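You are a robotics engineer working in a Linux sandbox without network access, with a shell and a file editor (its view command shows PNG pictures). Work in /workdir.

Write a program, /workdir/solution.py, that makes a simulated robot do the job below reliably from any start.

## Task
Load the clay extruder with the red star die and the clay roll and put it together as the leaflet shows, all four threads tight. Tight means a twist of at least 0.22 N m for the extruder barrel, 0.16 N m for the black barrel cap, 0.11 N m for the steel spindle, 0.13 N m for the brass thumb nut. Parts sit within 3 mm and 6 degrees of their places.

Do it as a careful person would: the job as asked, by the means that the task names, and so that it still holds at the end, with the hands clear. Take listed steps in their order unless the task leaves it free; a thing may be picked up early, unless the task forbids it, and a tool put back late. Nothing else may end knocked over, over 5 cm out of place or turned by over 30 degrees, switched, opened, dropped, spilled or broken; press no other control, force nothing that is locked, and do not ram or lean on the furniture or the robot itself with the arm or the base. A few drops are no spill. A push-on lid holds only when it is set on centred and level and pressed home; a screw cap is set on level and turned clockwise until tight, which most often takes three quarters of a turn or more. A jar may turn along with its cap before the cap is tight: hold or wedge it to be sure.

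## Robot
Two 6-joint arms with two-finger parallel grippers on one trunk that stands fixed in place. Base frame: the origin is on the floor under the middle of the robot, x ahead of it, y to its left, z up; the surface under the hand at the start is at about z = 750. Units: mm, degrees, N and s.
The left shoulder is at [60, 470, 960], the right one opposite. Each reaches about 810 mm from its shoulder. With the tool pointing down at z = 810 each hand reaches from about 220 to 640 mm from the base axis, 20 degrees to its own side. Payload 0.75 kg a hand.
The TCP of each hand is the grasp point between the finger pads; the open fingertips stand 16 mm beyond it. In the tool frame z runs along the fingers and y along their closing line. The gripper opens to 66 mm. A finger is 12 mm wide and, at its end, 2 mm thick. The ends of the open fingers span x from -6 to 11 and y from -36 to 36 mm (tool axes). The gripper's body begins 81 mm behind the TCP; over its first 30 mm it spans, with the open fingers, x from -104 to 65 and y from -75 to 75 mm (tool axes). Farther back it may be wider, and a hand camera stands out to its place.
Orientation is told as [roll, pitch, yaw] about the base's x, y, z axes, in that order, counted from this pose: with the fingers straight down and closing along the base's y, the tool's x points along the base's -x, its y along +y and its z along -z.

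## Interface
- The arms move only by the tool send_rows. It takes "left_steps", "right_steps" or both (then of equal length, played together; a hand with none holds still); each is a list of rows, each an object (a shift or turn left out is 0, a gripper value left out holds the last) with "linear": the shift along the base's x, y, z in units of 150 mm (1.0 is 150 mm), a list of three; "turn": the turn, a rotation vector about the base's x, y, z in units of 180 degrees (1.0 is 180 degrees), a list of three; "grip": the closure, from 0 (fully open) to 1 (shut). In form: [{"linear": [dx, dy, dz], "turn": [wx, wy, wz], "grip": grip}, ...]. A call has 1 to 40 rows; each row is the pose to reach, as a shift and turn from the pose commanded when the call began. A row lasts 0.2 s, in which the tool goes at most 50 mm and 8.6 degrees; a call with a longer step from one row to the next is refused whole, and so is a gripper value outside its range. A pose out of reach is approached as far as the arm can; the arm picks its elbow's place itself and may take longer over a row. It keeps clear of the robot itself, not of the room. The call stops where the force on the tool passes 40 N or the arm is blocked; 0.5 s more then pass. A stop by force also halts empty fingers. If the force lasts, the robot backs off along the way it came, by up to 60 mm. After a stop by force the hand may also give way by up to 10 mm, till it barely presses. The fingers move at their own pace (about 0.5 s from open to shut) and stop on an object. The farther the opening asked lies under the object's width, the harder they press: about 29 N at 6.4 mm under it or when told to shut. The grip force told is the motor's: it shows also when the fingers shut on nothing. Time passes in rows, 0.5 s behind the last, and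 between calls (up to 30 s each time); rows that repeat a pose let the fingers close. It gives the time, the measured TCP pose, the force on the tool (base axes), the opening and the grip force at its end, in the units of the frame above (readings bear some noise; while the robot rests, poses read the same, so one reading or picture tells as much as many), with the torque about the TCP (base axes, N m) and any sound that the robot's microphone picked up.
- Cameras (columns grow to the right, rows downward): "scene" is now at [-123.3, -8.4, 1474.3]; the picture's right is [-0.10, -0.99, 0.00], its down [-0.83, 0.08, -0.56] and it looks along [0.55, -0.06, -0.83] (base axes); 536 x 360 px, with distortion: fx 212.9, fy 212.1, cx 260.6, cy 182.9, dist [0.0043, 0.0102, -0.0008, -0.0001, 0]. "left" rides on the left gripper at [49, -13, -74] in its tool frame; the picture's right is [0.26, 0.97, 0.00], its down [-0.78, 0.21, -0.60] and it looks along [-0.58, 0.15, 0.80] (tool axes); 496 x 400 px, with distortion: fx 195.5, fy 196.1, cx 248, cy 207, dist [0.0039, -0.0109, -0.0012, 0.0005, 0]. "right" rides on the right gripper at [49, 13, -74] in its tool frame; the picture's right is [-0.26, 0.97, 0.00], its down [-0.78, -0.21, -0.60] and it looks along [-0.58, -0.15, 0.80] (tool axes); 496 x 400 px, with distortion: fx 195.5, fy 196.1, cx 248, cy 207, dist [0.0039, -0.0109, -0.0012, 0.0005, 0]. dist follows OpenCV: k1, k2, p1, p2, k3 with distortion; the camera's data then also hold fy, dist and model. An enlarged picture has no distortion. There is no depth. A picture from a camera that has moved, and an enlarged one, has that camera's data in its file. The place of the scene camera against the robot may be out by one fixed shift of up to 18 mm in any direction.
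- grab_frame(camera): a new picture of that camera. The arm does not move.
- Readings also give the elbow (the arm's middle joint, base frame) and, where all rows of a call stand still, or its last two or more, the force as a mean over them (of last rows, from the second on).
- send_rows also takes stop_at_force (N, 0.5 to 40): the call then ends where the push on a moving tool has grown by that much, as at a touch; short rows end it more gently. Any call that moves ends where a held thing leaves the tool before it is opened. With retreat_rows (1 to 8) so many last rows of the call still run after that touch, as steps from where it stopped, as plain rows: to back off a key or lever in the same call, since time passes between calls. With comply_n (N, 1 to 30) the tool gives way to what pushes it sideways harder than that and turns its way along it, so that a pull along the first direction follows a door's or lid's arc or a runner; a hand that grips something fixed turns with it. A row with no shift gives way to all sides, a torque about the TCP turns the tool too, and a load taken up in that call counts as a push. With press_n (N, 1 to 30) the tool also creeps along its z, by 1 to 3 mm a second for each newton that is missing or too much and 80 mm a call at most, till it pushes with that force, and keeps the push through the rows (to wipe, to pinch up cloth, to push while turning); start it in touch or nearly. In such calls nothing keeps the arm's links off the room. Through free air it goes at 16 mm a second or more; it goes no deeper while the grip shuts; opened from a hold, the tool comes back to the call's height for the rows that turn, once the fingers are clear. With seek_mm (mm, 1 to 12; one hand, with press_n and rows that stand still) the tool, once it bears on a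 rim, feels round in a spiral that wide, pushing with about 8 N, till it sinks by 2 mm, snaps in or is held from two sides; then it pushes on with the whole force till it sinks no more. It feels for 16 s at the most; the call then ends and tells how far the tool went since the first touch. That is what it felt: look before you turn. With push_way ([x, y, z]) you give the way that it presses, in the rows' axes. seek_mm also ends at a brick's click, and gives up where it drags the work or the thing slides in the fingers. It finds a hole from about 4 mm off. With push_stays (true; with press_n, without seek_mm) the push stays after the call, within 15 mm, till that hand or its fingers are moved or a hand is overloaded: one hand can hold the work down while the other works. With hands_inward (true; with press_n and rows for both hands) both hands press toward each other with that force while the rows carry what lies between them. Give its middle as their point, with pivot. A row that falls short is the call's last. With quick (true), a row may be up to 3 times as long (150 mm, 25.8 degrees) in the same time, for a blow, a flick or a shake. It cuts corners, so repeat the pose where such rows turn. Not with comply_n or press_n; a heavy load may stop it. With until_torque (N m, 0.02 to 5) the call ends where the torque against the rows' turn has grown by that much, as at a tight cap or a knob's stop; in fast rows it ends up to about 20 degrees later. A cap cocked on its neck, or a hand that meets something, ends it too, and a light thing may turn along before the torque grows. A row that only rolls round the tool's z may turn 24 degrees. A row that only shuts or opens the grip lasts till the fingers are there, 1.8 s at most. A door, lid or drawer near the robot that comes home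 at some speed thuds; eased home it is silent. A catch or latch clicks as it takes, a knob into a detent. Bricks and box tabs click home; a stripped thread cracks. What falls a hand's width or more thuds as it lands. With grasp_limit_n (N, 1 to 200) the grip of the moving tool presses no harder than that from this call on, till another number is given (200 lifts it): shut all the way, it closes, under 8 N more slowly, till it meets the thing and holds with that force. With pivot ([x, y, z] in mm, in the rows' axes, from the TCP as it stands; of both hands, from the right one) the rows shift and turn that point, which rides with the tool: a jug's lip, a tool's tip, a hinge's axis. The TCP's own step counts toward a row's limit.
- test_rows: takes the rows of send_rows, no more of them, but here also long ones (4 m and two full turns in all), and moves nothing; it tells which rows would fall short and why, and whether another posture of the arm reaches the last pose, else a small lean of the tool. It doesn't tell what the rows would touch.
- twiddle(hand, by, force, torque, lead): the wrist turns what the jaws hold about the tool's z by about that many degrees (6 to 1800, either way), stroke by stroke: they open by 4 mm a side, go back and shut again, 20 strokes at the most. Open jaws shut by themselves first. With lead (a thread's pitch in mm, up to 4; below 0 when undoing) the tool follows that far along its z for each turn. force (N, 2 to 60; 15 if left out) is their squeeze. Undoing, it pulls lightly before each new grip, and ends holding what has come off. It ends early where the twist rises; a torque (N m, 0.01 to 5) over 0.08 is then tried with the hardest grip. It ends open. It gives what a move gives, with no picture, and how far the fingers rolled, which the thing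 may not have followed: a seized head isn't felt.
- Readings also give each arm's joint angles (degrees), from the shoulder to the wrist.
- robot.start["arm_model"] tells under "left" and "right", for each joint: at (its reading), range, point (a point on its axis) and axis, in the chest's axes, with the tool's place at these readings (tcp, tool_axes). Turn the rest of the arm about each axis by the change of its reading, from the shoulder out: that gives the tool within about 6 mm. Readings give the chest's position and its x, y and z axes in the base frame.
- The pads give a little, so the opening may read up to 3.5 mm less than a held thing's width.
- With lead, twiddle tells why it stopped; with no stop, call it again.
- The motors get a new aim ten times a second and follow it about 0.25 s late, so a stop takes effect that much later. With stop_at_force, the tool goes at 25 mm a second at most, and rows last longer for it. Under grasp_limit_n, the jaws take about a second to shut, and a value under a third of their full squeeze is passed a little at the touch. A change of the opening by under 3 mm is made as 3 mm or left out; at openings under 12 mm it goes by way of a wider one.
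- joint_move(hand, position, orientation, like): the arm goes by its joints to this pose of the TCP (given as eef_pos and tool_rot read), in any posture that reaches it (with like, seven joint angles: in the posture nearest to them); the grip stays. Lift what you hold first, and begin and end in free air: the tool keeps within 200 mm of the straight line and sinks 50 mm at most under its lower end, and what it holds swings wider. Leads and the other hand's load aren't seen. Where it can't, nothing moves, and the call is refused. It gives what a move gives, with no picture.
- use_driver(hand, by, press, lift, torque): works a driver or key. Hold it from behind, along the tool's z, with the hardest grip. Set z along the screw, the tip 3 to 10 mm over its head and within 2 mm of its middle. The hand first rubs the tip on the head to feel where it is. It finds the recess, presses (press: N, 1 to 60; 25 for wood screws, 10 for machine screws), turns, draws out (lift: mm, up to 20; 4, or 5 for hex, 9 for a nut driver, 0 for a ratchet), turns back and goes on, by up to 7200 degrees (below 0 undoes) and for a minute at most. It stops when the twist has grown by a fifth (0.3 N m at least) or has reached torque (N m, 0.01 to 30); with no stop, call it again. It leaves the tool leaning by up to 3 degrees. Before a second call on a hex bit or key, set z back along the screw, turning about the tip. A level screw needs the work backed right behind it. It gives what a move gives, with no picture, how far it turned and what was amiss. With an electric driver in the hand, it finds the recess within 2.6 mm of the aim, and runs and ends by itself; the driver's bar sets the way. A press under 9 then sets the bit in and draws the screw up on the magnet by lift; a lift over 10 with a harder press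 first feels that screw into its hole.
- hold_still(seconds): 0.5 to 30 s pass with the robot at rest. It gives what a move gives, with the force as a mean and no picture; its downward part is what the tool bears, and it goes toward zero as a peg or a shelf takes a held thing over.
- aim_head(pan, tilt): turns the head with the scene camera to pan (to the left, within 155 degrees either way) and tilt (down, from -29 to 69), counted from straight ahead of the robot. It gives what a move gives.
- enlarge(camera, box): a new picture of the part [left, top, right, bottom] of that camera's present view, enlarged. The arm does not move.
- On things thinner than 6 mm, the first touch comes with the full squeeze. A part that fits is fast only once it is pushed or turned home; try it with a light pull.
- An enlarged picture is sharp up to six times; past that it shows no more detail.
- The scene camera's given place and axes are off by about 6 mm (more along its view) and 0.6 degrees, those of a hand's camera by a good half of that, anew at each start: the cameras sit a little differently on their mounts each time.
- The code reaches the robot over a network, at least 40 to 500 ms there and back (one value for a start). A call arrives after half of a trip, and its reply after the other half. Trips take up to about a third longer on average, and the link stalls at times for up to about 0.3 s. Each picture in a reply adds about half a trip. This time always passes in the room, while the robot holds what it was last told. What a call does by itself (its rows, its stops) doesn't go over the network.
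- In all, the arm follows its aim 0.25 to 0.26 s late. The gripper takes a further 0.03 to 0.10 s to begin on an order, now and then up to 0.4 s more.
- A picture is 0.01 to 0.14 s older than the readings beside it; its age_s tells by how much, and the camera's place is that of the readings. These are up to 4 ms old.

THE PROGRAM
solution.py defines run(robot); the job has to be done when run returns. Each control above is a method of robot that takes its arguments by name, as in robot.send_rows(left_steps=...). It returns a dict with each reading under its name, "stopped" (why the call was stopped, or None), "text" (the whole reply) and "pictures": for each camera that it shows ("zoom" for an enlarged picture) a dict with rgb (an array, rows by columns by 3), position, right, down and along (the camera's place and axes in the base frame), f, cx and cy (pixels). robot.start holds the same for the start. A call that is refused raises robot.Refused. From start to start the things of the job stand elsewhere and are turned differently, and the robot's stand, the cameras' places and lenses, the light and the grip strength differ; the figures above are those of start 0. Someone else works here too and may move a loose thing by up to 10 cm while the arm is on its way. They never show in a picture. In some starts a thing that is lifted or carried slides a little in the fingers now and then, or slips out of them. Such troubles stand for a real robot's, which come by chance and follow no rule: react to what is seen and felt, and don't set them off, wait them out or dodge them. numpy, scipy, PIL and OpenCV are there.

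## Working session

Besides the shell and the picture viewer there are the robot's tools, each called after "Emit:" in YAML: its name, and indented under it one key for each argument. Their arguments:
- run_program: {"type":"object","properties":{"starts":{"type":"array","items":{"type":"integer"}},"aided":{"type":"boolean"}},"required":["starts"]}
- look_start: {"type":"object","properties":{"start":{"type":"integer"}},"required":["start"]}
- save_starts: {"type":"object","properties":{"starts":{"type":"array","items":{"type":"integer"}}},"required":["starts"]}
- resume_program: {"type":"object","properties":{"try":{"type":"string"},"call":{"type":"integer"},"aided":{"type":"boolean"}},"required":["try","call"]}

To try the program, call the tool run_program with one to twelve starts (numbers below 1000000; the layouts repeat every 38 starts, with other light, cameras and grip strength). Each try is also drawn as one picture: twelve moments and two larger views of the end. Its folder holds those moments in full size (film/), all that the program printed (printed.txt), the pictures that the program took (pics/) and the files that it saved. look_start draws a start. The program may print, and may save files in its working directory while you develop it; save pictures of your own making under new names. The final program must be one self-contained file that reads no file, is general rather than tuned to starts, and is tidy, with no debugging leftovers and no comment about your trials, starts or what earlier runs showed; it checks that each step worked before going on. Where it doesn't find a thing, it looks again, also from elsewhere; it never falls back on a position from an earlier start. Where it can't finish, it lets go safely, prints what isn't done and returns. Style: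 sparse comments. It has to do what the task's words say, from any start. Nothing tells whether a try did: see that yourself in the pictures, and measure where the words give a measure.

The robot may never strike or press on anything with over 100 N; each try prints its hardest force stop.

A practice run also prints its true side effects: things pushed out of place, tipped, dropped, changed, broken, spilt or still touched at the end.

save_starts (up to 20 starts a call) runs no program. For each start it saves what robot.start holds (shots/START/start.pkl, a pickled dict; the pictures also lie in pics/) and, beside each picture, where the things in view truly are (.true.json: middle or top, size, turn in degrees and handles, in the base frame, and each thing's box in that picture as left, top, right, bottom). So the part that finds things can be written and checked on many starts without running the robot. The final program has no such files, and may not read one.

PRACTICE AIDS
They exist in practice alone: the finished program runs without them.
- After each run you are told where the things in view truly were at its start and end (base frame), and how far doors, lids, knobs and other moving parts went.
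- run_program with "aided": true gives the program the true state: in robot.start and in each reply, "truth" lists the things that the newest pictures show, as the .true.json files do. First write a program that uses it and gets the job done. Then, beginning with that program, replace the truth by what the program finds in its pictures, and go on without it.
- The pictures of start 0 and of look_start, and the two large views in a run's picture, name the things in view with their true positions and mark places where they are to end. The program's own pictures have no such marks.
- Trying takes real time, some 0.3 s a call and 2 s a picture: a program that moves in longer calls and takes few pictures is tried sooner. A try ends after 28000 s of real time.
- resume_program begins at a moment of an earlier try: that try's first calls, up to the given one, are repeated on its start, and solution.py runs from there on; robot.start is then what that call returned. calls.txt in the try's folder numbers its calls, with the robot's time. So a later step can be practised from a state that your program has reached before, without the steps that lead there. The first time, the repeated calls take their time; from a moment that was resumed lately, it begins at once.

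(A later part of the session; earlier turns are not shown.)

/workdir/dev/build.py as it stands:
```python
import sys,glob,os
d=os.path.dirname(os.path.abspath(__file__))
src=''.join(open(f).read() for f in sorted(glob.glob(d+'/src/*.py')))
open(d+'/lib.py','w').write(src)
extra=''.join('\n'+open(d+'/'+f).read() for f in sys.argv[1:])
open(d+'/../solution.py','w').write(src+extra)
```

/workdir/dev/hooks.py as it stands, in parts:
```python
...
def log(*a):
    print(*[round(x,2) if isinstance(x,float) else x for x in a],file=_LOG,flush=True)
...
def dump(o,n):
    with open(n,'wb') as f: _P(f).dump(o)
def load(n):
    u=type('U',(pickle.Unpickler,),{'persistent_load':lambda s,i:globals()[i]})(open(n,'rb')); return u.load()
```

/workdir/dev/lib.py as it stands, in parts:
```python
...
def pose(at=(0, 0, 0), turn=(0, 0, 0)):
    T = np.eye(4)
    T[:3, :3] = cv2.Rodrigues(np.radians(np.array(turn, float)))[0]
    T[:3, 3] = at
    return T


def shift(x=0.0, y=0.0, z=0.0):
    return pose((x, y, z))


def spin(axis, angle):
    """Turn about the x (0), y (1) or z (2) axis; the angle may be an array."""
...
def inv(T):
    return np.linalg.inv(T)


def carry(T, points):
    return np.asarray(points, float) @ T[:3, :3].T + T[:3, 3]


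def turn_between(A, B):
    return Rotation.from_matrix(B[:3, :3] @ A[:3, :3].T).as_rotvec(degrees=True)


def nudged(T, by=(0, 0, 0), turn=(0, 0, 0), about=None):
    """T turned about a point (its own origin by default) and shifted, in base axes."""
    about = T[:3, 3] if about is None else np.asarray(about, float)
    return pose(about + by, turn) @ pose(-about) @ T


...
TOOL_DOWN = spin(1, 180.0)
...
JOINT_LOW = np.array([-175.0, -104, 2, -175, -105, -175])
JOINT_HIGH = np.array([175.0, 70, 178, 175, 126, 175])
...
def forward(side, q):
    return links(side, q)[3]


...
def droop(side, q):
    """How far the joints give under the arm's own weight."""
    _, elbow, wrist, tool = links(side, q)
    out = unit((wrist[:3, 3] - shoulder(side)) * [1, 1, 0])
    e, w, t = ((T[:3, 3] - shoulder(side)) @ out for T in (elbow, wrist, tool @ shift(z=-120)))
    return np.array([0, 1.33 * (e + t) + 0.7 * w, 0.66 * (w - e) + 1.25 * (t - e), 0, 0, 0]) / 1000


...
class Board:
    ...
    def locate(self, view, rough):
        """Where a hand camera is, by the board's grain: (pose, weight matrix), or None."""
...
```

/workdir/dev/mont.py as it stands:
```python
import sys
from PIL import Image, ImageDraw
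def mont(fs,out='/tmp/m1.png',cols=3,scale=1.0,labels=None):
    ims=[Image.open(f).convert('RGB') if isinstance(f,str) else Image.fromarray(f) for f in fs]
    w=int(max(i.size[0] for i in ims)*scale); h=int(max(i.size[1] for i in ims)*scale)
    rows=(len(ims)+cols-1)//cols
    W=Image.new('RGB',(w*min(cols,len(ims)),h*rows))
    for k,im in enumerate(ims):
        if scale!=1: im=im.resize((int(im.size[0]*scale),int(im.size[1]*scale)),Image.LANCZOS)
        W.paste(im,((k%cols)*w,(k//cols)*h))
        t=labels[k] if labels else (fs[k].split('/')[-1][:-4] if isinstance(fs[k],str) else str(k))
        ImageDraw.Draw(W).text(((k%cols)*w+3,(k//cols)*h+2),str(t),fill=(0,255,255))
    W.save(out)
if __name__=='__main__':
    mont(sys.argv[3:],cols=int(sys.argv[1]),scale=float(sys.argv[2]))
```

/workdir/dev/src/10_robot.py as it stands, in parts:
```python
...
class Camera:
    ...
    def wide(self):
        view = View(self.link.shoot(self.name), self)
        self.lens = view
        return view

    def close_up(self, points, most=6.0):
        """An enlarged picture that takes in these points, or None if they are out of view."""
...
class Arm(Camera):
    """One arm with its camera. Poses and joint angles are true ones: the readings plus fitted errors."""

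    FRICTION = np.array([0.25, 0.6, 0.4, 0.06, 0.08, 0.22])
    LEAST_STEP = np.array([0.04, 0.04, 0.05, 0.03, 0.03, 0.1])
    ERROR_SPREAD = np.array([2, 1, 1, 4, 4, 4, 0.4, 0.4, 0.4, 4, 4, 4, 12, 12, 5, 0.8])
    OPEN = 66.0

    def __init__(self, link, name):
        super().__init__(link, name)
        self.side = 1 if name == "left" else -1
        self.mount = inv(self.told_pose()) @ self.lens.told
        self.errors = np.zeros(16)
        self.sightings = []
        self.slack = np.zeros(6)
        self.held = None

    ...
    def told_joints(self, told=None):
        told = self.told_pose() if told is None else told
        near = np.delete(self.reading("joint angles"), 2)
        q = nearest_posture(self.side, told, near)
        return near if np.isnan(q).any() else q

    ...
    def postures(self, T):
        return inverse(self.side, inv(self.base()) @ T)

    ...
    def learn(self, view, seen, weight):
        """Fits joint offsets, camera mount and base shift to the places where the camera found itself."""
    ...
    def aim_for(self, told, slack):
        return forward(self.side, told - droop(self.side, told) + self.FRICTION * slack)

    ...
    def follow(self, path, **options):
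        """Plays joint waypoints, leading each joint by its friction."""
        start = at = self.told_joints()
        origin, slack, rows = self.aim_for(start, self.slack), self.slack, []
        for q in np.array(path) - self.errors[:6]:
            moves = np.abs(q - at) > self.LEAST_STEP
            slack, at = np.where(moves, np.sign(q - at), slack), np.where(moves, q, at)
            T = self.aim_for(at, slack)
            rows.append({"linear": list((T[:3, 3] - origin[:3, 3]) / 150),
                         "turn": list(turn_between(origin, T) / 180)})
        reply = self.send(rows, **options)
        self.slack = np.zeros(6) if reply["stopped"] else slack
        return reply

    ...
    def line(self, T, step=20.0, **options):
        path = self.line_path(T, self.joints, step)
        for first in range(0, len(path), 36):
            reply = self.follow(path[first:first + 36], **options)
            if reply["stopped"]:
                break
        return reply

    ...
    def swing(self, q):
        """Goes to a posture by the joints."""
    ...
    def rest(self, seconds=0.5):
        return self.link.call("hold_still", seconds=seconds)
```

Emit:
run_program:
  starts: [6]
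  aided: true

```text
start 6: the program ran to its end; ended at 115 s after 97 calls; force stops 0; side effects: none; picture: runs/010_start6/film.png
truly, at the start (base frame, mm): extruder stand middle [500.0, 30.0, 797.0], turned -90.0 degrees; red star die middle [555.0, 256.0, 769.0], turned 133.0 degrees; red clay roll middle [527.0, 339.0, 788.0], turned 54.0 degrees; brass piston middle [425.0, 150.0, 772.0], turned 0.0 degrees; orange handle bar middle [365.0, -136.0, 766.0], turned 69.0 degrees; white catch slide middle [323.0, 93.0, 768.0], turned 59.0 degrees; extruder barrel middle [506.0, 156.0, 783.0], turned 6.0 degrees; black barrel cap middle [564.0, -93.0, 780.0], turned -175.0 degrees; steel spindle middle [298.0, -268.0, 775.0], turned -19.0 degrees; brass thumb nut middle [598.0, -231.0, 766.0], turned -148.0 degrees; blue round die middle [345.0, 190.0, 769.0], turned -90.0 degrees; extruder ware board middle [440.0, 30.0, 763.0], turned -90.0 degrees; yellow square die middle [345.0, 340.0, 769.0], turned -90.0 degrees; extruder leaflet middle [711.0, 33.0, 883.0], turned -91.0 degrees
truly, at the end (base frame, mm): extruder stand middle [500.0, 30.0, 797.0], turned -90.0 degrees; red star die middle [555.0, 256.0, 769.0], turned 133.0 degrees; red clay roll middle [527.0, 339.0, 788.0], turned 54.0 degrees; brass piston middle [425.0, 150.0, 772.0], turned 0.0 degrees; orange handle bar middle [365.0, -136.0, 766.0], turned 69.0 degrees; white catch slide middle [323.0, 93.0, 768.0], turned 59.0 degrees; extruder barrel middle [506.0, 156.0, 783.0], turned 6.0 degrees; black barrel cap middle [564.0, -93.0, 780.0], turned -175.0 degrees; steel spindle middle [298.0, -268.0, 775.0], turned -19.0 degrees; brass thumb nut middle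 [598.0, -231.0, 766.0], turned -148.0 degrees; extruder ware board middle [440.0, 30.0, 763.0], turned -90.0 degrees; blue round die middle [345.0, 190.0, 769.0], turned -90.0 degrees; yellow square die middle [345.0, 340.0, 769.0], turned -90.0 degrees; extruder leaflet middle [711.0, 33.0, 883.0], turned -91.0 degrees
```

```bash
cd /workdir/runs/010_start6; python3 - <<'EOF'
import pickle,numpy as np
np.set_printoptions(precision=2,suppress=True,linewidth=250)
D=pickle.load(open('d.pkl','rb')); C=np.array([d[0] for d in D]); Q=np.array([d[1] for d in D]); J=np.array([d[2] for d in D])
for k in range(4):
    s=slice(24*k,24*k+24); print('var',k)
    for j in (1,2,4,5): print(' e',j,(C-Q)[s,j])
    print(' J4',J[s,4])
EOF
```

```text
var 0
 e 1 [-0.03 -0.04 -0.12 -0.1  -0.09 -0.16 -0.15 -0.12 -0.1  -0.11 -0.18 -0.31 -0.35 -0.4  -0.41 -0.43 -0.38 -0.38 -0.4  -0.41 -0.4  -0.46 -0.48 -0.48]
 e 2 [-0.02 -0.03  0.06  0.02 -0.02  0.07  0.02 -0.06 -0.08 -0.09  0.02 -0.06  0.03  0.1   0.12  0.13  0.07  0.09  0.12  0.15  0.1   0.2   0.28  0.26]
 e 4 [ 0.16  0.26  0.06  0.18  0.31  0.29  0.43  0.18  0.29  0.41  0.38 -0.23 -0.38 -0.1  -0.21 -0.3  -0.29 -0.01 -0.12 -0.23 -0.21 -0.35  0.   -0.08]
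 e 5 [ 0.01 -0.05  0.51  0.51  0.52  0.53  0.54  0.59  0.6   0.61  0.62  0.58  0.59  0.56  0.63  0.63  0.63  0.6   0.6   0.61  0.62  0.62  0.63  0.63]
 J4 [78.3 78.3 78.6 78.6 78.6 78.6 78.6 79.  79.  79.  79.  79.8 79.8 79.4 79.4 79.4 79.4 79.  79.  79.  78.9 78.8 78.3 78.3]
var 1
 e 1 [-0.42 -0.45 -0.43 -0.48 -0.45 -0.52 -0.54 -0.49 -0.51 -0.54 -0.51 -0.5  -0.52 -0.51 -0.58 -0.53 -0.55 -0.53 -0.56 -0.55 -0.52 -0.55 -0.56 -0.55]
 e 2 [0.17 0.2  0.14 0.22 0.14 0.28 0.32 0.24 0.27 0.24 0.18 0.19 0.23 0.17 0.29 0.22 0.26 0.23 0.25 0.21 0.15 0.2  0.21 0.19]
 e 4 [-0.25 -0.17 -0.21 -0.35  0.1  -0.27 -0.29  0.15  0.03  0.09  0.23 -0.   -0.   -0.17 -0.31 -0.01 -0.02 -0.1   0.11  0.14  0.17 -0.05 -0.06 -0.04]
 e 5 [ 0.1   0.19  0.14  0.1   0.06  0.01 -0.09  0.05 -0.1   0.08 -0.02  0.21  0.38  0.12  0.06 -0.07 -0.17  0.31  0.15  0.33  0.44  0.04  0.03  0.26]
 J4 [78.6 78.6 78.9 79.1 78.8 79.1 79.2 79.  79.2 79.2 79.3 79.6 79.4 79.6 79.5 79.2 79.  79.1 78.7 78.6 78.5 78.6 78.5 78.4]
var 2
 e 1 [-0.58 -0.55 -0.6  -0.61 -0.52 -0.6  -0.57 -0.56 -0.54 -0.55 -0.61 -0.65 -0.64 -0.59 -0.56 -0.58 -0.59 -0.59 -0.64 -0.65 -0.66 -0.66 -0.63 -0.67]
 e 2 [ 0.06  0.06  0.14  0.15 -0.01  0.1   0.06  0.05  0.09  0.1   0.2   0.24  0.25  0.15  0.13  0.14  0.15  0.14  0.22  0.24  0.26  0.24  0.19  0.26]
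 e 4 [ 0.32  0.2   0.16  0.16  0.02  0.11 -0.09 -0.11  0.15  0.14  0.01  0.1  -0.11 -0.26  0.13  0.13 -0.06 -0.05 -0.29 -0.29 -0.11 -0.08 -0.16 -0.4 ]
 e 5 [0.77 0.34 0.42 0.47 0.35 0.56 0.66 0.64 0.56 0.56 0.45 0.37 0.65 0.36 0.37 0.27 0.48 0.63 0.33 0.55 0.3  0.51 0.63 0.48]
 J4 [78.1 78.4 78.4 78.5 78.8 78.8 79.1 79.3 79.1 79.2 79.4 79.4 79.5 79.6 79.2 79.  79.1 79.1 79.1 79.  78.7 78.6 78.6 78.7]
var 3
 e 1 [-0.62 -0.58 -0.63 -0.63 -0.59 -0.62 -0.61 -0.68 -0.66 -0.62 -0.64 -0.66 -0.68 -0.69 -0.7  -0.62 -0.65 -0.62 -0.65 -0.68 -0.64 -0.66 -0.7  -0.69]
 e 2 [0.21 0.13 0.18 0.18 0.15 0.16 0.16 0.3  0.28 0.18 0.21 0.25 0.29 0.33 0.36 0.22 0.26 0.21 0.26 0.31 0.23 0.31 0.33 0.37]
 e 4 [ 0.11  0.26  0.05  0.15 -0.06  0.35 -0.06  0.18  0.18 -0.16  0.22  0.11 -0.02 -0.15 -0.26 -0.11  0.09  0.11 -0.11 -0.13  0.11 -0.35 -0.23 -0.18]
 e 5 [0.5  0.49 0.47 0.49 0.51 0.44 0.47 0.5  0.46 0.47 0.45 0.44 0.47 0.48 0.5  0.45 0.49 0.49 0.49 0.47 0.44 0.45 0.45 0.48]
 J4 [78.3 78.3 78.6 78.6 79.  78.6 79.1 78.9 79.  79.5 79.2 79.4 79.4 79.4 79.4 79.3 78.9 78.9 78.9 78.8 78.6 78.9 78.7 78.4]
```

```bash
cd /workdir/dev; python3 - <<'EOF'
import re
s=open('src/10_robot.py').read()
s=s.replace("    FRICTION = np.array([0.25, 0.6, 0.4, 0.06, 0.08, 0.22])\n","")
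s=s.replace("        self.slack = np.zeros(6)\n        self.held","        self.friction = np.array([0.28, 0.28, 0.25, 0.08, 0.1, 0.2])\n        self.slack = np.zeros(6)\n        self.held")
s=s.replace("""        return forward(self.side, told - droop(self.side, told) + self.FRICTION * slack)""","""        sag = droop(self.side, told)
        return forward(self.side, told - sag + (self.friction + 0.37 * np.abs(sag)) * slack)""")
s=s.replace("""        self.slack = np.zeros(6) if reply["stopped"] else slack
""","""        if not (reply["stopped"] or options):
            turned_back = (slack * self.slack < 0) & (np.abs(at - start) > 0.7)
            short = np.clip((at - self.told_joints()) * slack, -0.4, 0.4)
            self.friction[:3] = np.clip(self.friction + 0.15 * short * turned_back, 0.1, 0.5)[:3]
        self.slack = np.zeros(6) if reply["stopped"] else slack
""")
open('src/10_robot.py','w').write(s)
EOF
cat >> hooks.py <<'EOF'
def resume(robot,f):
    st=load(f); link=st[0]; link.robot=robot; link.state.update(robot.start); link.count=getattr(link,'count',0)
    return st
def truth_pose(link,board,name):
    b=link.truth['extruder ware board']; t=link.truth[name]
    W=board.frame@inv(pose([b['centre'][0],b['centre'][1],760],(0,0,b['yaw']+90)))
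    return W@pose(t['centre'],(0,0,t['yaw']))
EOF
cat > t7.py <<'EOF'
def run(robot):
    link,head,L,R,board=resume(robot,'/workdir/runs/008_start6/cal.pkl'); V=[]
    for a in (L,R): a.friction=np.array([0.28, 0.28, 0.25, 0.08, 0.1, 0.2])
    box=np.array(list(itertools.product((-1,1),repeat=3)))
    def look(a,name,az,back,z,size,tilt=0,dz=0):
        c=truth_pose(link,board,name)[:3,3]+[0,0,dz] if isinstance(name,str) else name
        T=pose([c[0],c[1],z],(0,0,az))@shift(-back)@spin(1,tilt)@TOOL_DOWN
        qs=[q for q in a.postures(nudged(T,(0,0,0))) if (q>JOINT_LOW+3).all() and (q<JOINT_HIGH-3).all()]
        qh=[q for q in a.postures(nudged(T,(0,0,max(0,900-z)))) if (q>JOINT_LOW+3).all() and (q<JOINT_HIGH-3).all()]
        if not qs or not qh: log('no',name,az); return
        a.swing(qh[0]); a.line(T); a.rest()
        w=a.wide(); r=board.locate(w,False)
        if r: log(name,az,turn_between(w.pose,r[0]),r[0][:3,3]-w.eye); a.learn(w,*r)
        V.append((str(name),a.close_up(c+box*size))); a.line(nudged(T,(0,0,max(0,900-z))))
    look(L,'red star die',-25,70,800,16); look(L,'red star die',30,10,820,16)
    look(L,'red clay roll',0,90,830,26); look(L,'brass piston',-60,60,800,14); look(L,'brass piston',-130,10,830,14)
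    look(L,'extruder barrel',-84,50,850,42); look(L,'extruder barrel',6,130,830,30); look(L,'extruder barrel',-174+0,20,860,42)
    look(L,'extruder stand',0,170,820,60); look(L,'extruder stand',-40,90,880,20,dz=30); look(L,'extruder stand',-80,130,870,70);look(L,'extruder stand',-20,90,900,70)
    look(L,'white catch slide',-30,50,830,45); look(L,'white catch slide',-120,20,850,45)
    L.swing(L.postures(shift(300,470,1020)@TOOL_DOWN)[0])
    look(R,'black barrel cap',50,100,815,24); look(R,'black barrel cap',40,30,840,22)
    look(R,'brass thumb nut',10,80,800,14); look(R,'brass thumb nut',60,10,820,14)
    look(R,'steel spindle',71,0,830,32); look(R,'steel spindle',71,50,800,32); look(R,'steel spindle',161,50,810,25)
    look(R,'orange handle bar',-20,30,830,40); look(R,'orange handle bar',70,20,810,14)
    s=carry(board.frame,[100,-260,8])
    look(R,s,0,70,800,20); look(R,s,80,10,820,20)
    dump((V,board.frame,link.truth,L,R),'views.pkl')
EOF
python3 build.py hooks.py t7.py
```

```text
(no output)
```

Emit:
resume_program:
  try: "008_start6"
  call: 68
  aided: true

```text
start 6: the program ran to its end; ended at 242 s after 145 calls; force stops 0; side effects: none; picture: runs/011_start6/film.png
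truly, at the start (base frame, mm): extruder stand middle [500.0, 30.0, 797.0], turned -90.0 degrees; red star die middle [555.0, 256.0, 769.0], turned 133.0 degrees; red clay roll middle [527.0, 339.0, 788.0], turned 54.0 degrees; brass piston middle [425.0, 150.0, 772.0], turned 0.0 degrees; orange handle bar middle [365.0, -136.0, 766.0], turned 69.0 degrees; white catch slide middle [323.0, 93.0, 768.0], turned 59.0 degrees; extruder barrel middle [506.0, 156.0, 783.0], turned 6.0 degrees; black barrel cap middle [564.0, -93.0, 780.0], turned -175.0 degrees; steel spindle middle [298.0, -268.0, 775.0], turned -19.0 degrees; brass thumb nut middle [598.0, -231.0, 766.0], turned -148.0 degrees; blue round die middle [345.0, 190.0, 769.0], turned -90.0 degrees; extruder ware board middle [440.0, 30.0, 763.0], turned -90.0 degrees; yellow square die middle [345.0, 340.0, 769.0], turned -90.0 degrees; extruder leaflet middle [711.0, 33.0, 883.0], turned -91.0 degrees
truly, at the end (base frame, mm): extruder stand middle [500.0, 30.0, 797.0], turned -90.0 degrees; red star die middle [555.0, 256.0, 769.0], turned 133.0 degrees; red clay roll middle [527.0, 339.0, 788.0], turned 54.0 degrees; brass piston middle [425.0, 150.0, 772.0], turned 0.0 degrees; orange handle bar middle [365.0, -136.0, 766.0], turned 69.0 degrees; white catch slide middle [323.0, 93.0, 768.0], turned 59.0 degrees; extruder barrel middle [506.0, 156.0, 783.0], turned 6.0 degrees; black barrel cap middle [564.0, -93.0, 780.0], turned -175.0 degrees; steel spindle middle [298.0, -268.0, 775.0], turned -19.0 degrees; brass thumb nut middle [598.0, -231.0, 766.0], turned -148.0 degrees; yellow square die middle [345.0, 340.0, 769.0], turned -90.0 degrees; extruder ware board middle [440.0, 30.0, 763.0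], turned -90.0 degrees; extruder leaflet middle [711.0, 33.0, 883.0], turned -91.0 degrees; blue round die middle [345.0, 190.0, 769.0], turned -90.0 degrees
```

```bash
cd /workdir/dev; cat ../runs/011_start6/log.txt; cat > dv.py <<'EOF'
import os
os.makedirs('/tmp/dv',exist_ok=True); _cwd=os.getcwd(); os.chdir('/tmp/dv')
exec(''.join(open(f).read() for f in sorted(__import__('glob').glob('/workdir/dev/src/*.py')))); exec(open('/workdir/dev/hooks.py').read()); os.chdir(_cwd)
from mont import mont
EOF
python3 - <<'EOF'
exec(open('dv.py').read())
V,frame,truth,L,R=load('../runs/011_start6/views.pkl')
mont([v.rgb for n,v in V],cols=5,scale=.72,labels=[f'{i} {n[:14]}' for i,(n,v) in enumerate(V)])
EOF
```

```text
red star die -25 [-0.04 -0.08 -0.15] [ 0.06  0.39 -0.35]
red star die 30 [ 0.04 -0.   -0.1 ] [ 0.79 -0.09 -0.46]
red clay roll 0 [ 0.05 -0.02 -0.02] [-0.15  0.18 -0.32]
brass piston -60 [0.06 0.03 0.08] [-0.09 -0.45 -0.15]
brass piston -130 [0.02 0.08 0.05] [-0.11 -0.17 -0.24]
extruder barrel -84 [0.08 0.05 0.08] [ 0.37 -0.24  0.13]
extruder barrel 6 [ 0.02 -0.03 -0.05] [ 0.07 -0.27 -0.16]
extruder barrel -174 [ 0.06  0.12 -0.04] [ 0.7  -0.22 -0.37]
extruder stand 0 [-0.11  0.04 -0.12] [ 0.06  0.25 -0.15]
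extruder stand -40 [-0.07 -0.01 -0.02] [0.1  0.06 0.07]
extruder stand -80 [0.09 0.05 0.09] [ 0.18 -0.25  0.4 ]
extruder stand -20 [ 0.07  0.02 -0.04] [ 0.06 -0.35 -0.05]
white catch slide -30 [ 0.   -0.04  0.08] [-0.12 -0.2  -0.53]
white catch slide -120 [0.06 0.1  0.05] [-0.22 -0.31 -0.12]
black barrel cap 50 [-0.01 -0.24 -0.07] [ 0.11 -0.25  0.4 ]
no black barrel cap 40
brass thumb nut 10 [ 0.   -0.26 -0.13] [0.22 0.13 0.35]
steel spindle 71 [-0.05 -0.25 -0.16] [-0.76 -1.07 -0.44]
steel spindle 71 [-0.09 -0.13 -0.16] [ 0.03 -1.28  0.09]
steel spindle 161 [ 0.06 -0.13 -0.21] [-0.49 -0.94  0.15]
orange handle bar -20 [-0.03 -0.11  0.02] [-0.33 -0.55 -1.1 ]
orange handle bar 70 [-0.18 -0.06 -0.08] [-0.09 -0.09 -0.51]
[ 544.22 -217.15  768.  ] 0 [ 0.03 -0.13 -0.15] [ 0.27 -0.59  0.27]
[ 544.22 -217.15  768.  ] 80 [ 0.01 -0.17  0.01] [-0.02  0.88  0.84]
```

View /tmp/m1.png

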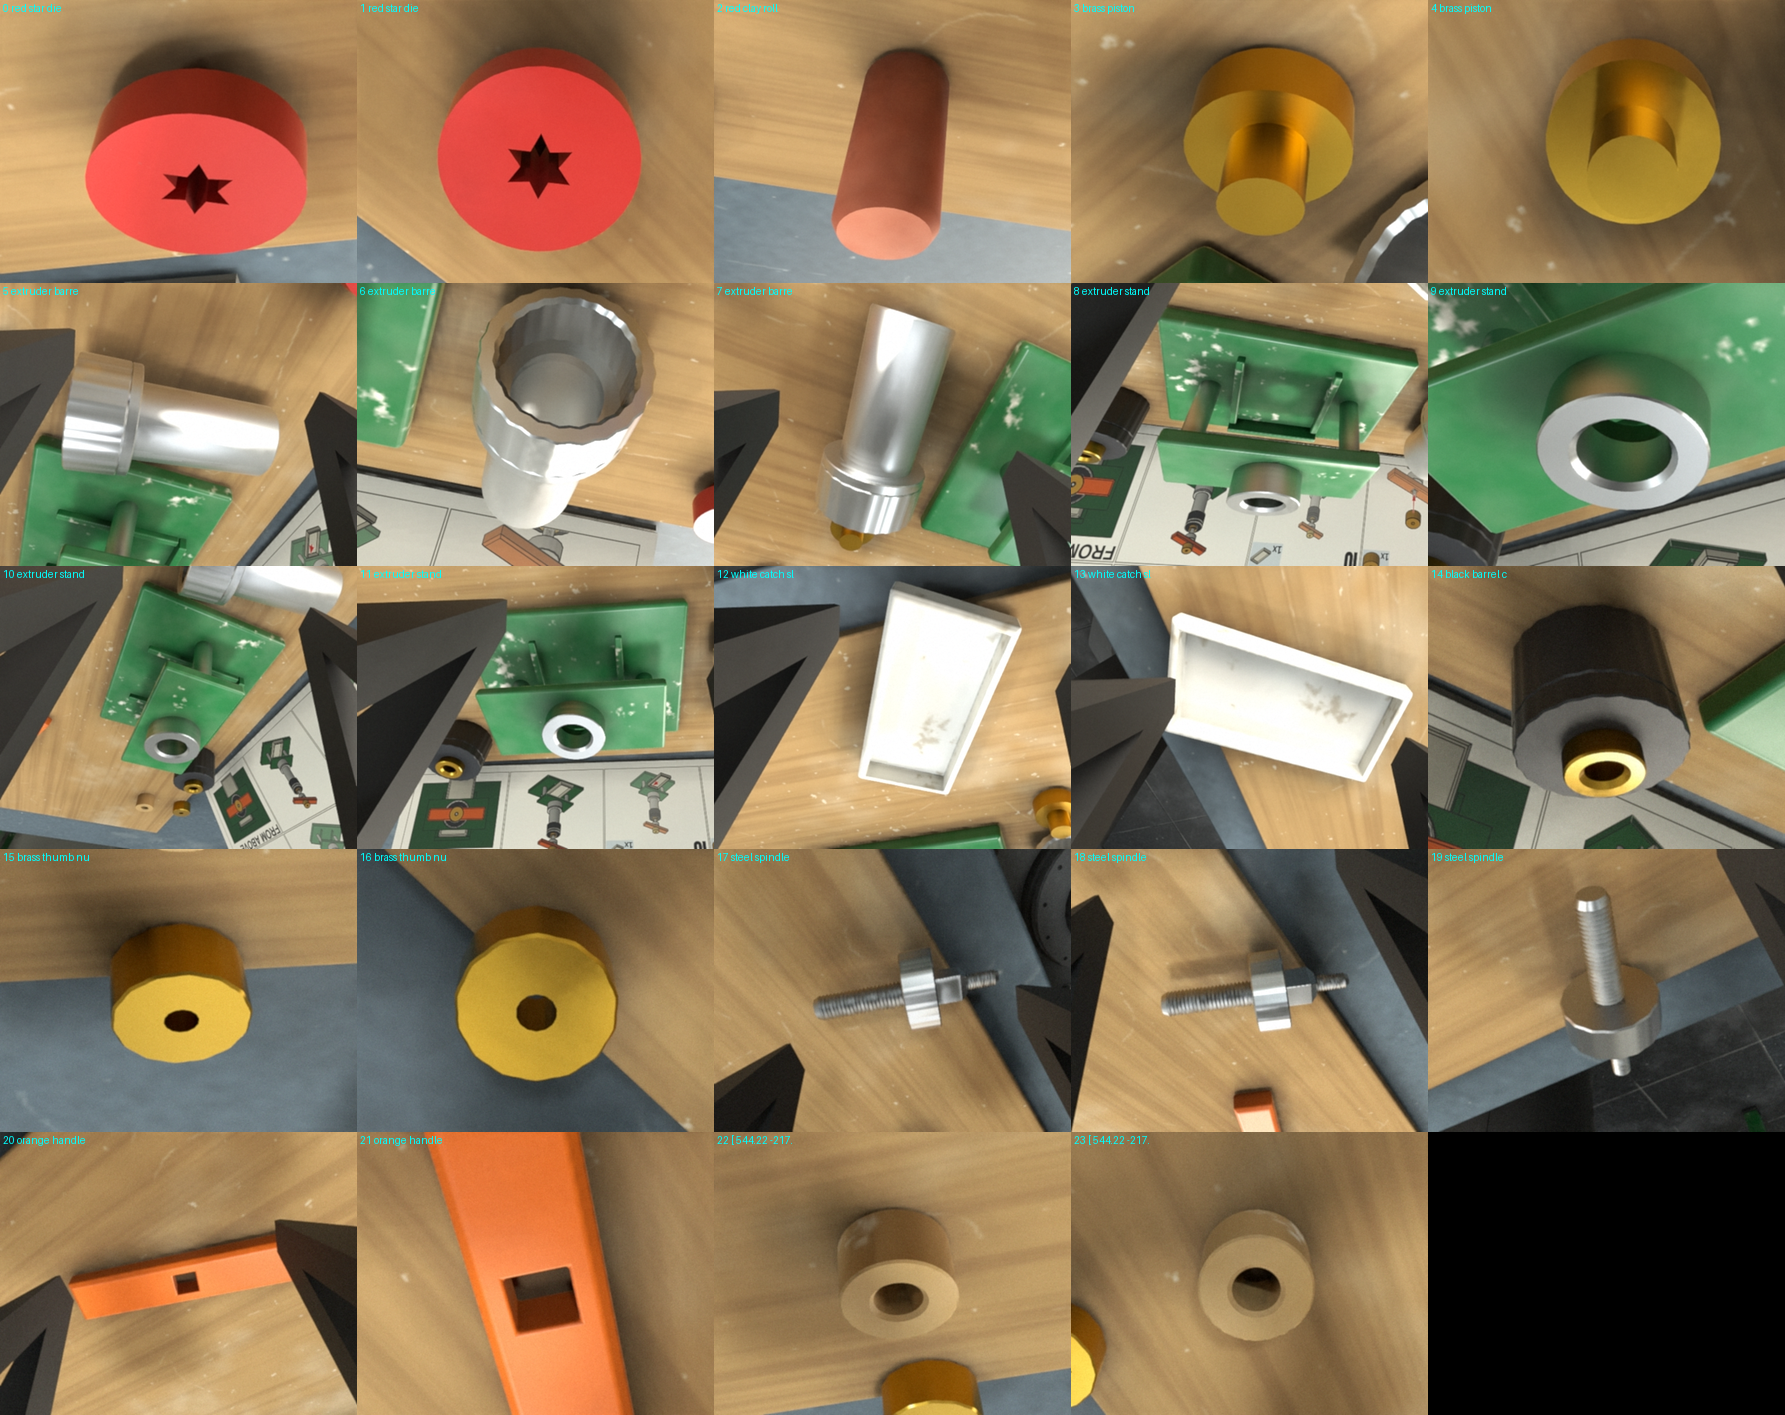

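```bash
cd /workdir; ls; ls dev dev/src; wc -l dev/src/*.py dev/*.py
```

```text
dev
pics
runs
shots
solution.py
start0
dev:
an4.py
base0.py
build.py
dv.py
fit0.py
hooks.py
kin.py
lib.py
loc0.py
mont.py
ortho0.py
src
t1.py
t2.py
t3.py
t4.py
t5.py
t6.py
t7.py

dev/src:
00_core.py
10_robot.py
20_board.py
  142 dev/src/00_core.py
  271 dev/src/10_robot.py
  176 dev/src/20_board.py
   22 dev/an4.py
   47 dev/base0.py
    6 dev/build.py
    4 dev/dv.py
   43 dev/fit0.py
   37 dev/hooks.py
   23 dev/kin.py
  589 dev/lib.py
  101 dev/loc0.py
   15 dev/mont.py
   17 dev/ortho0.py
   26 dev/t1.py
   30 dev/t2.py
   31 dev/t3.py
   17 dev/t4.py
   26 dev/t5.py
   14 dev/t6.py
   27 dev/t7.py
 1664 total
```

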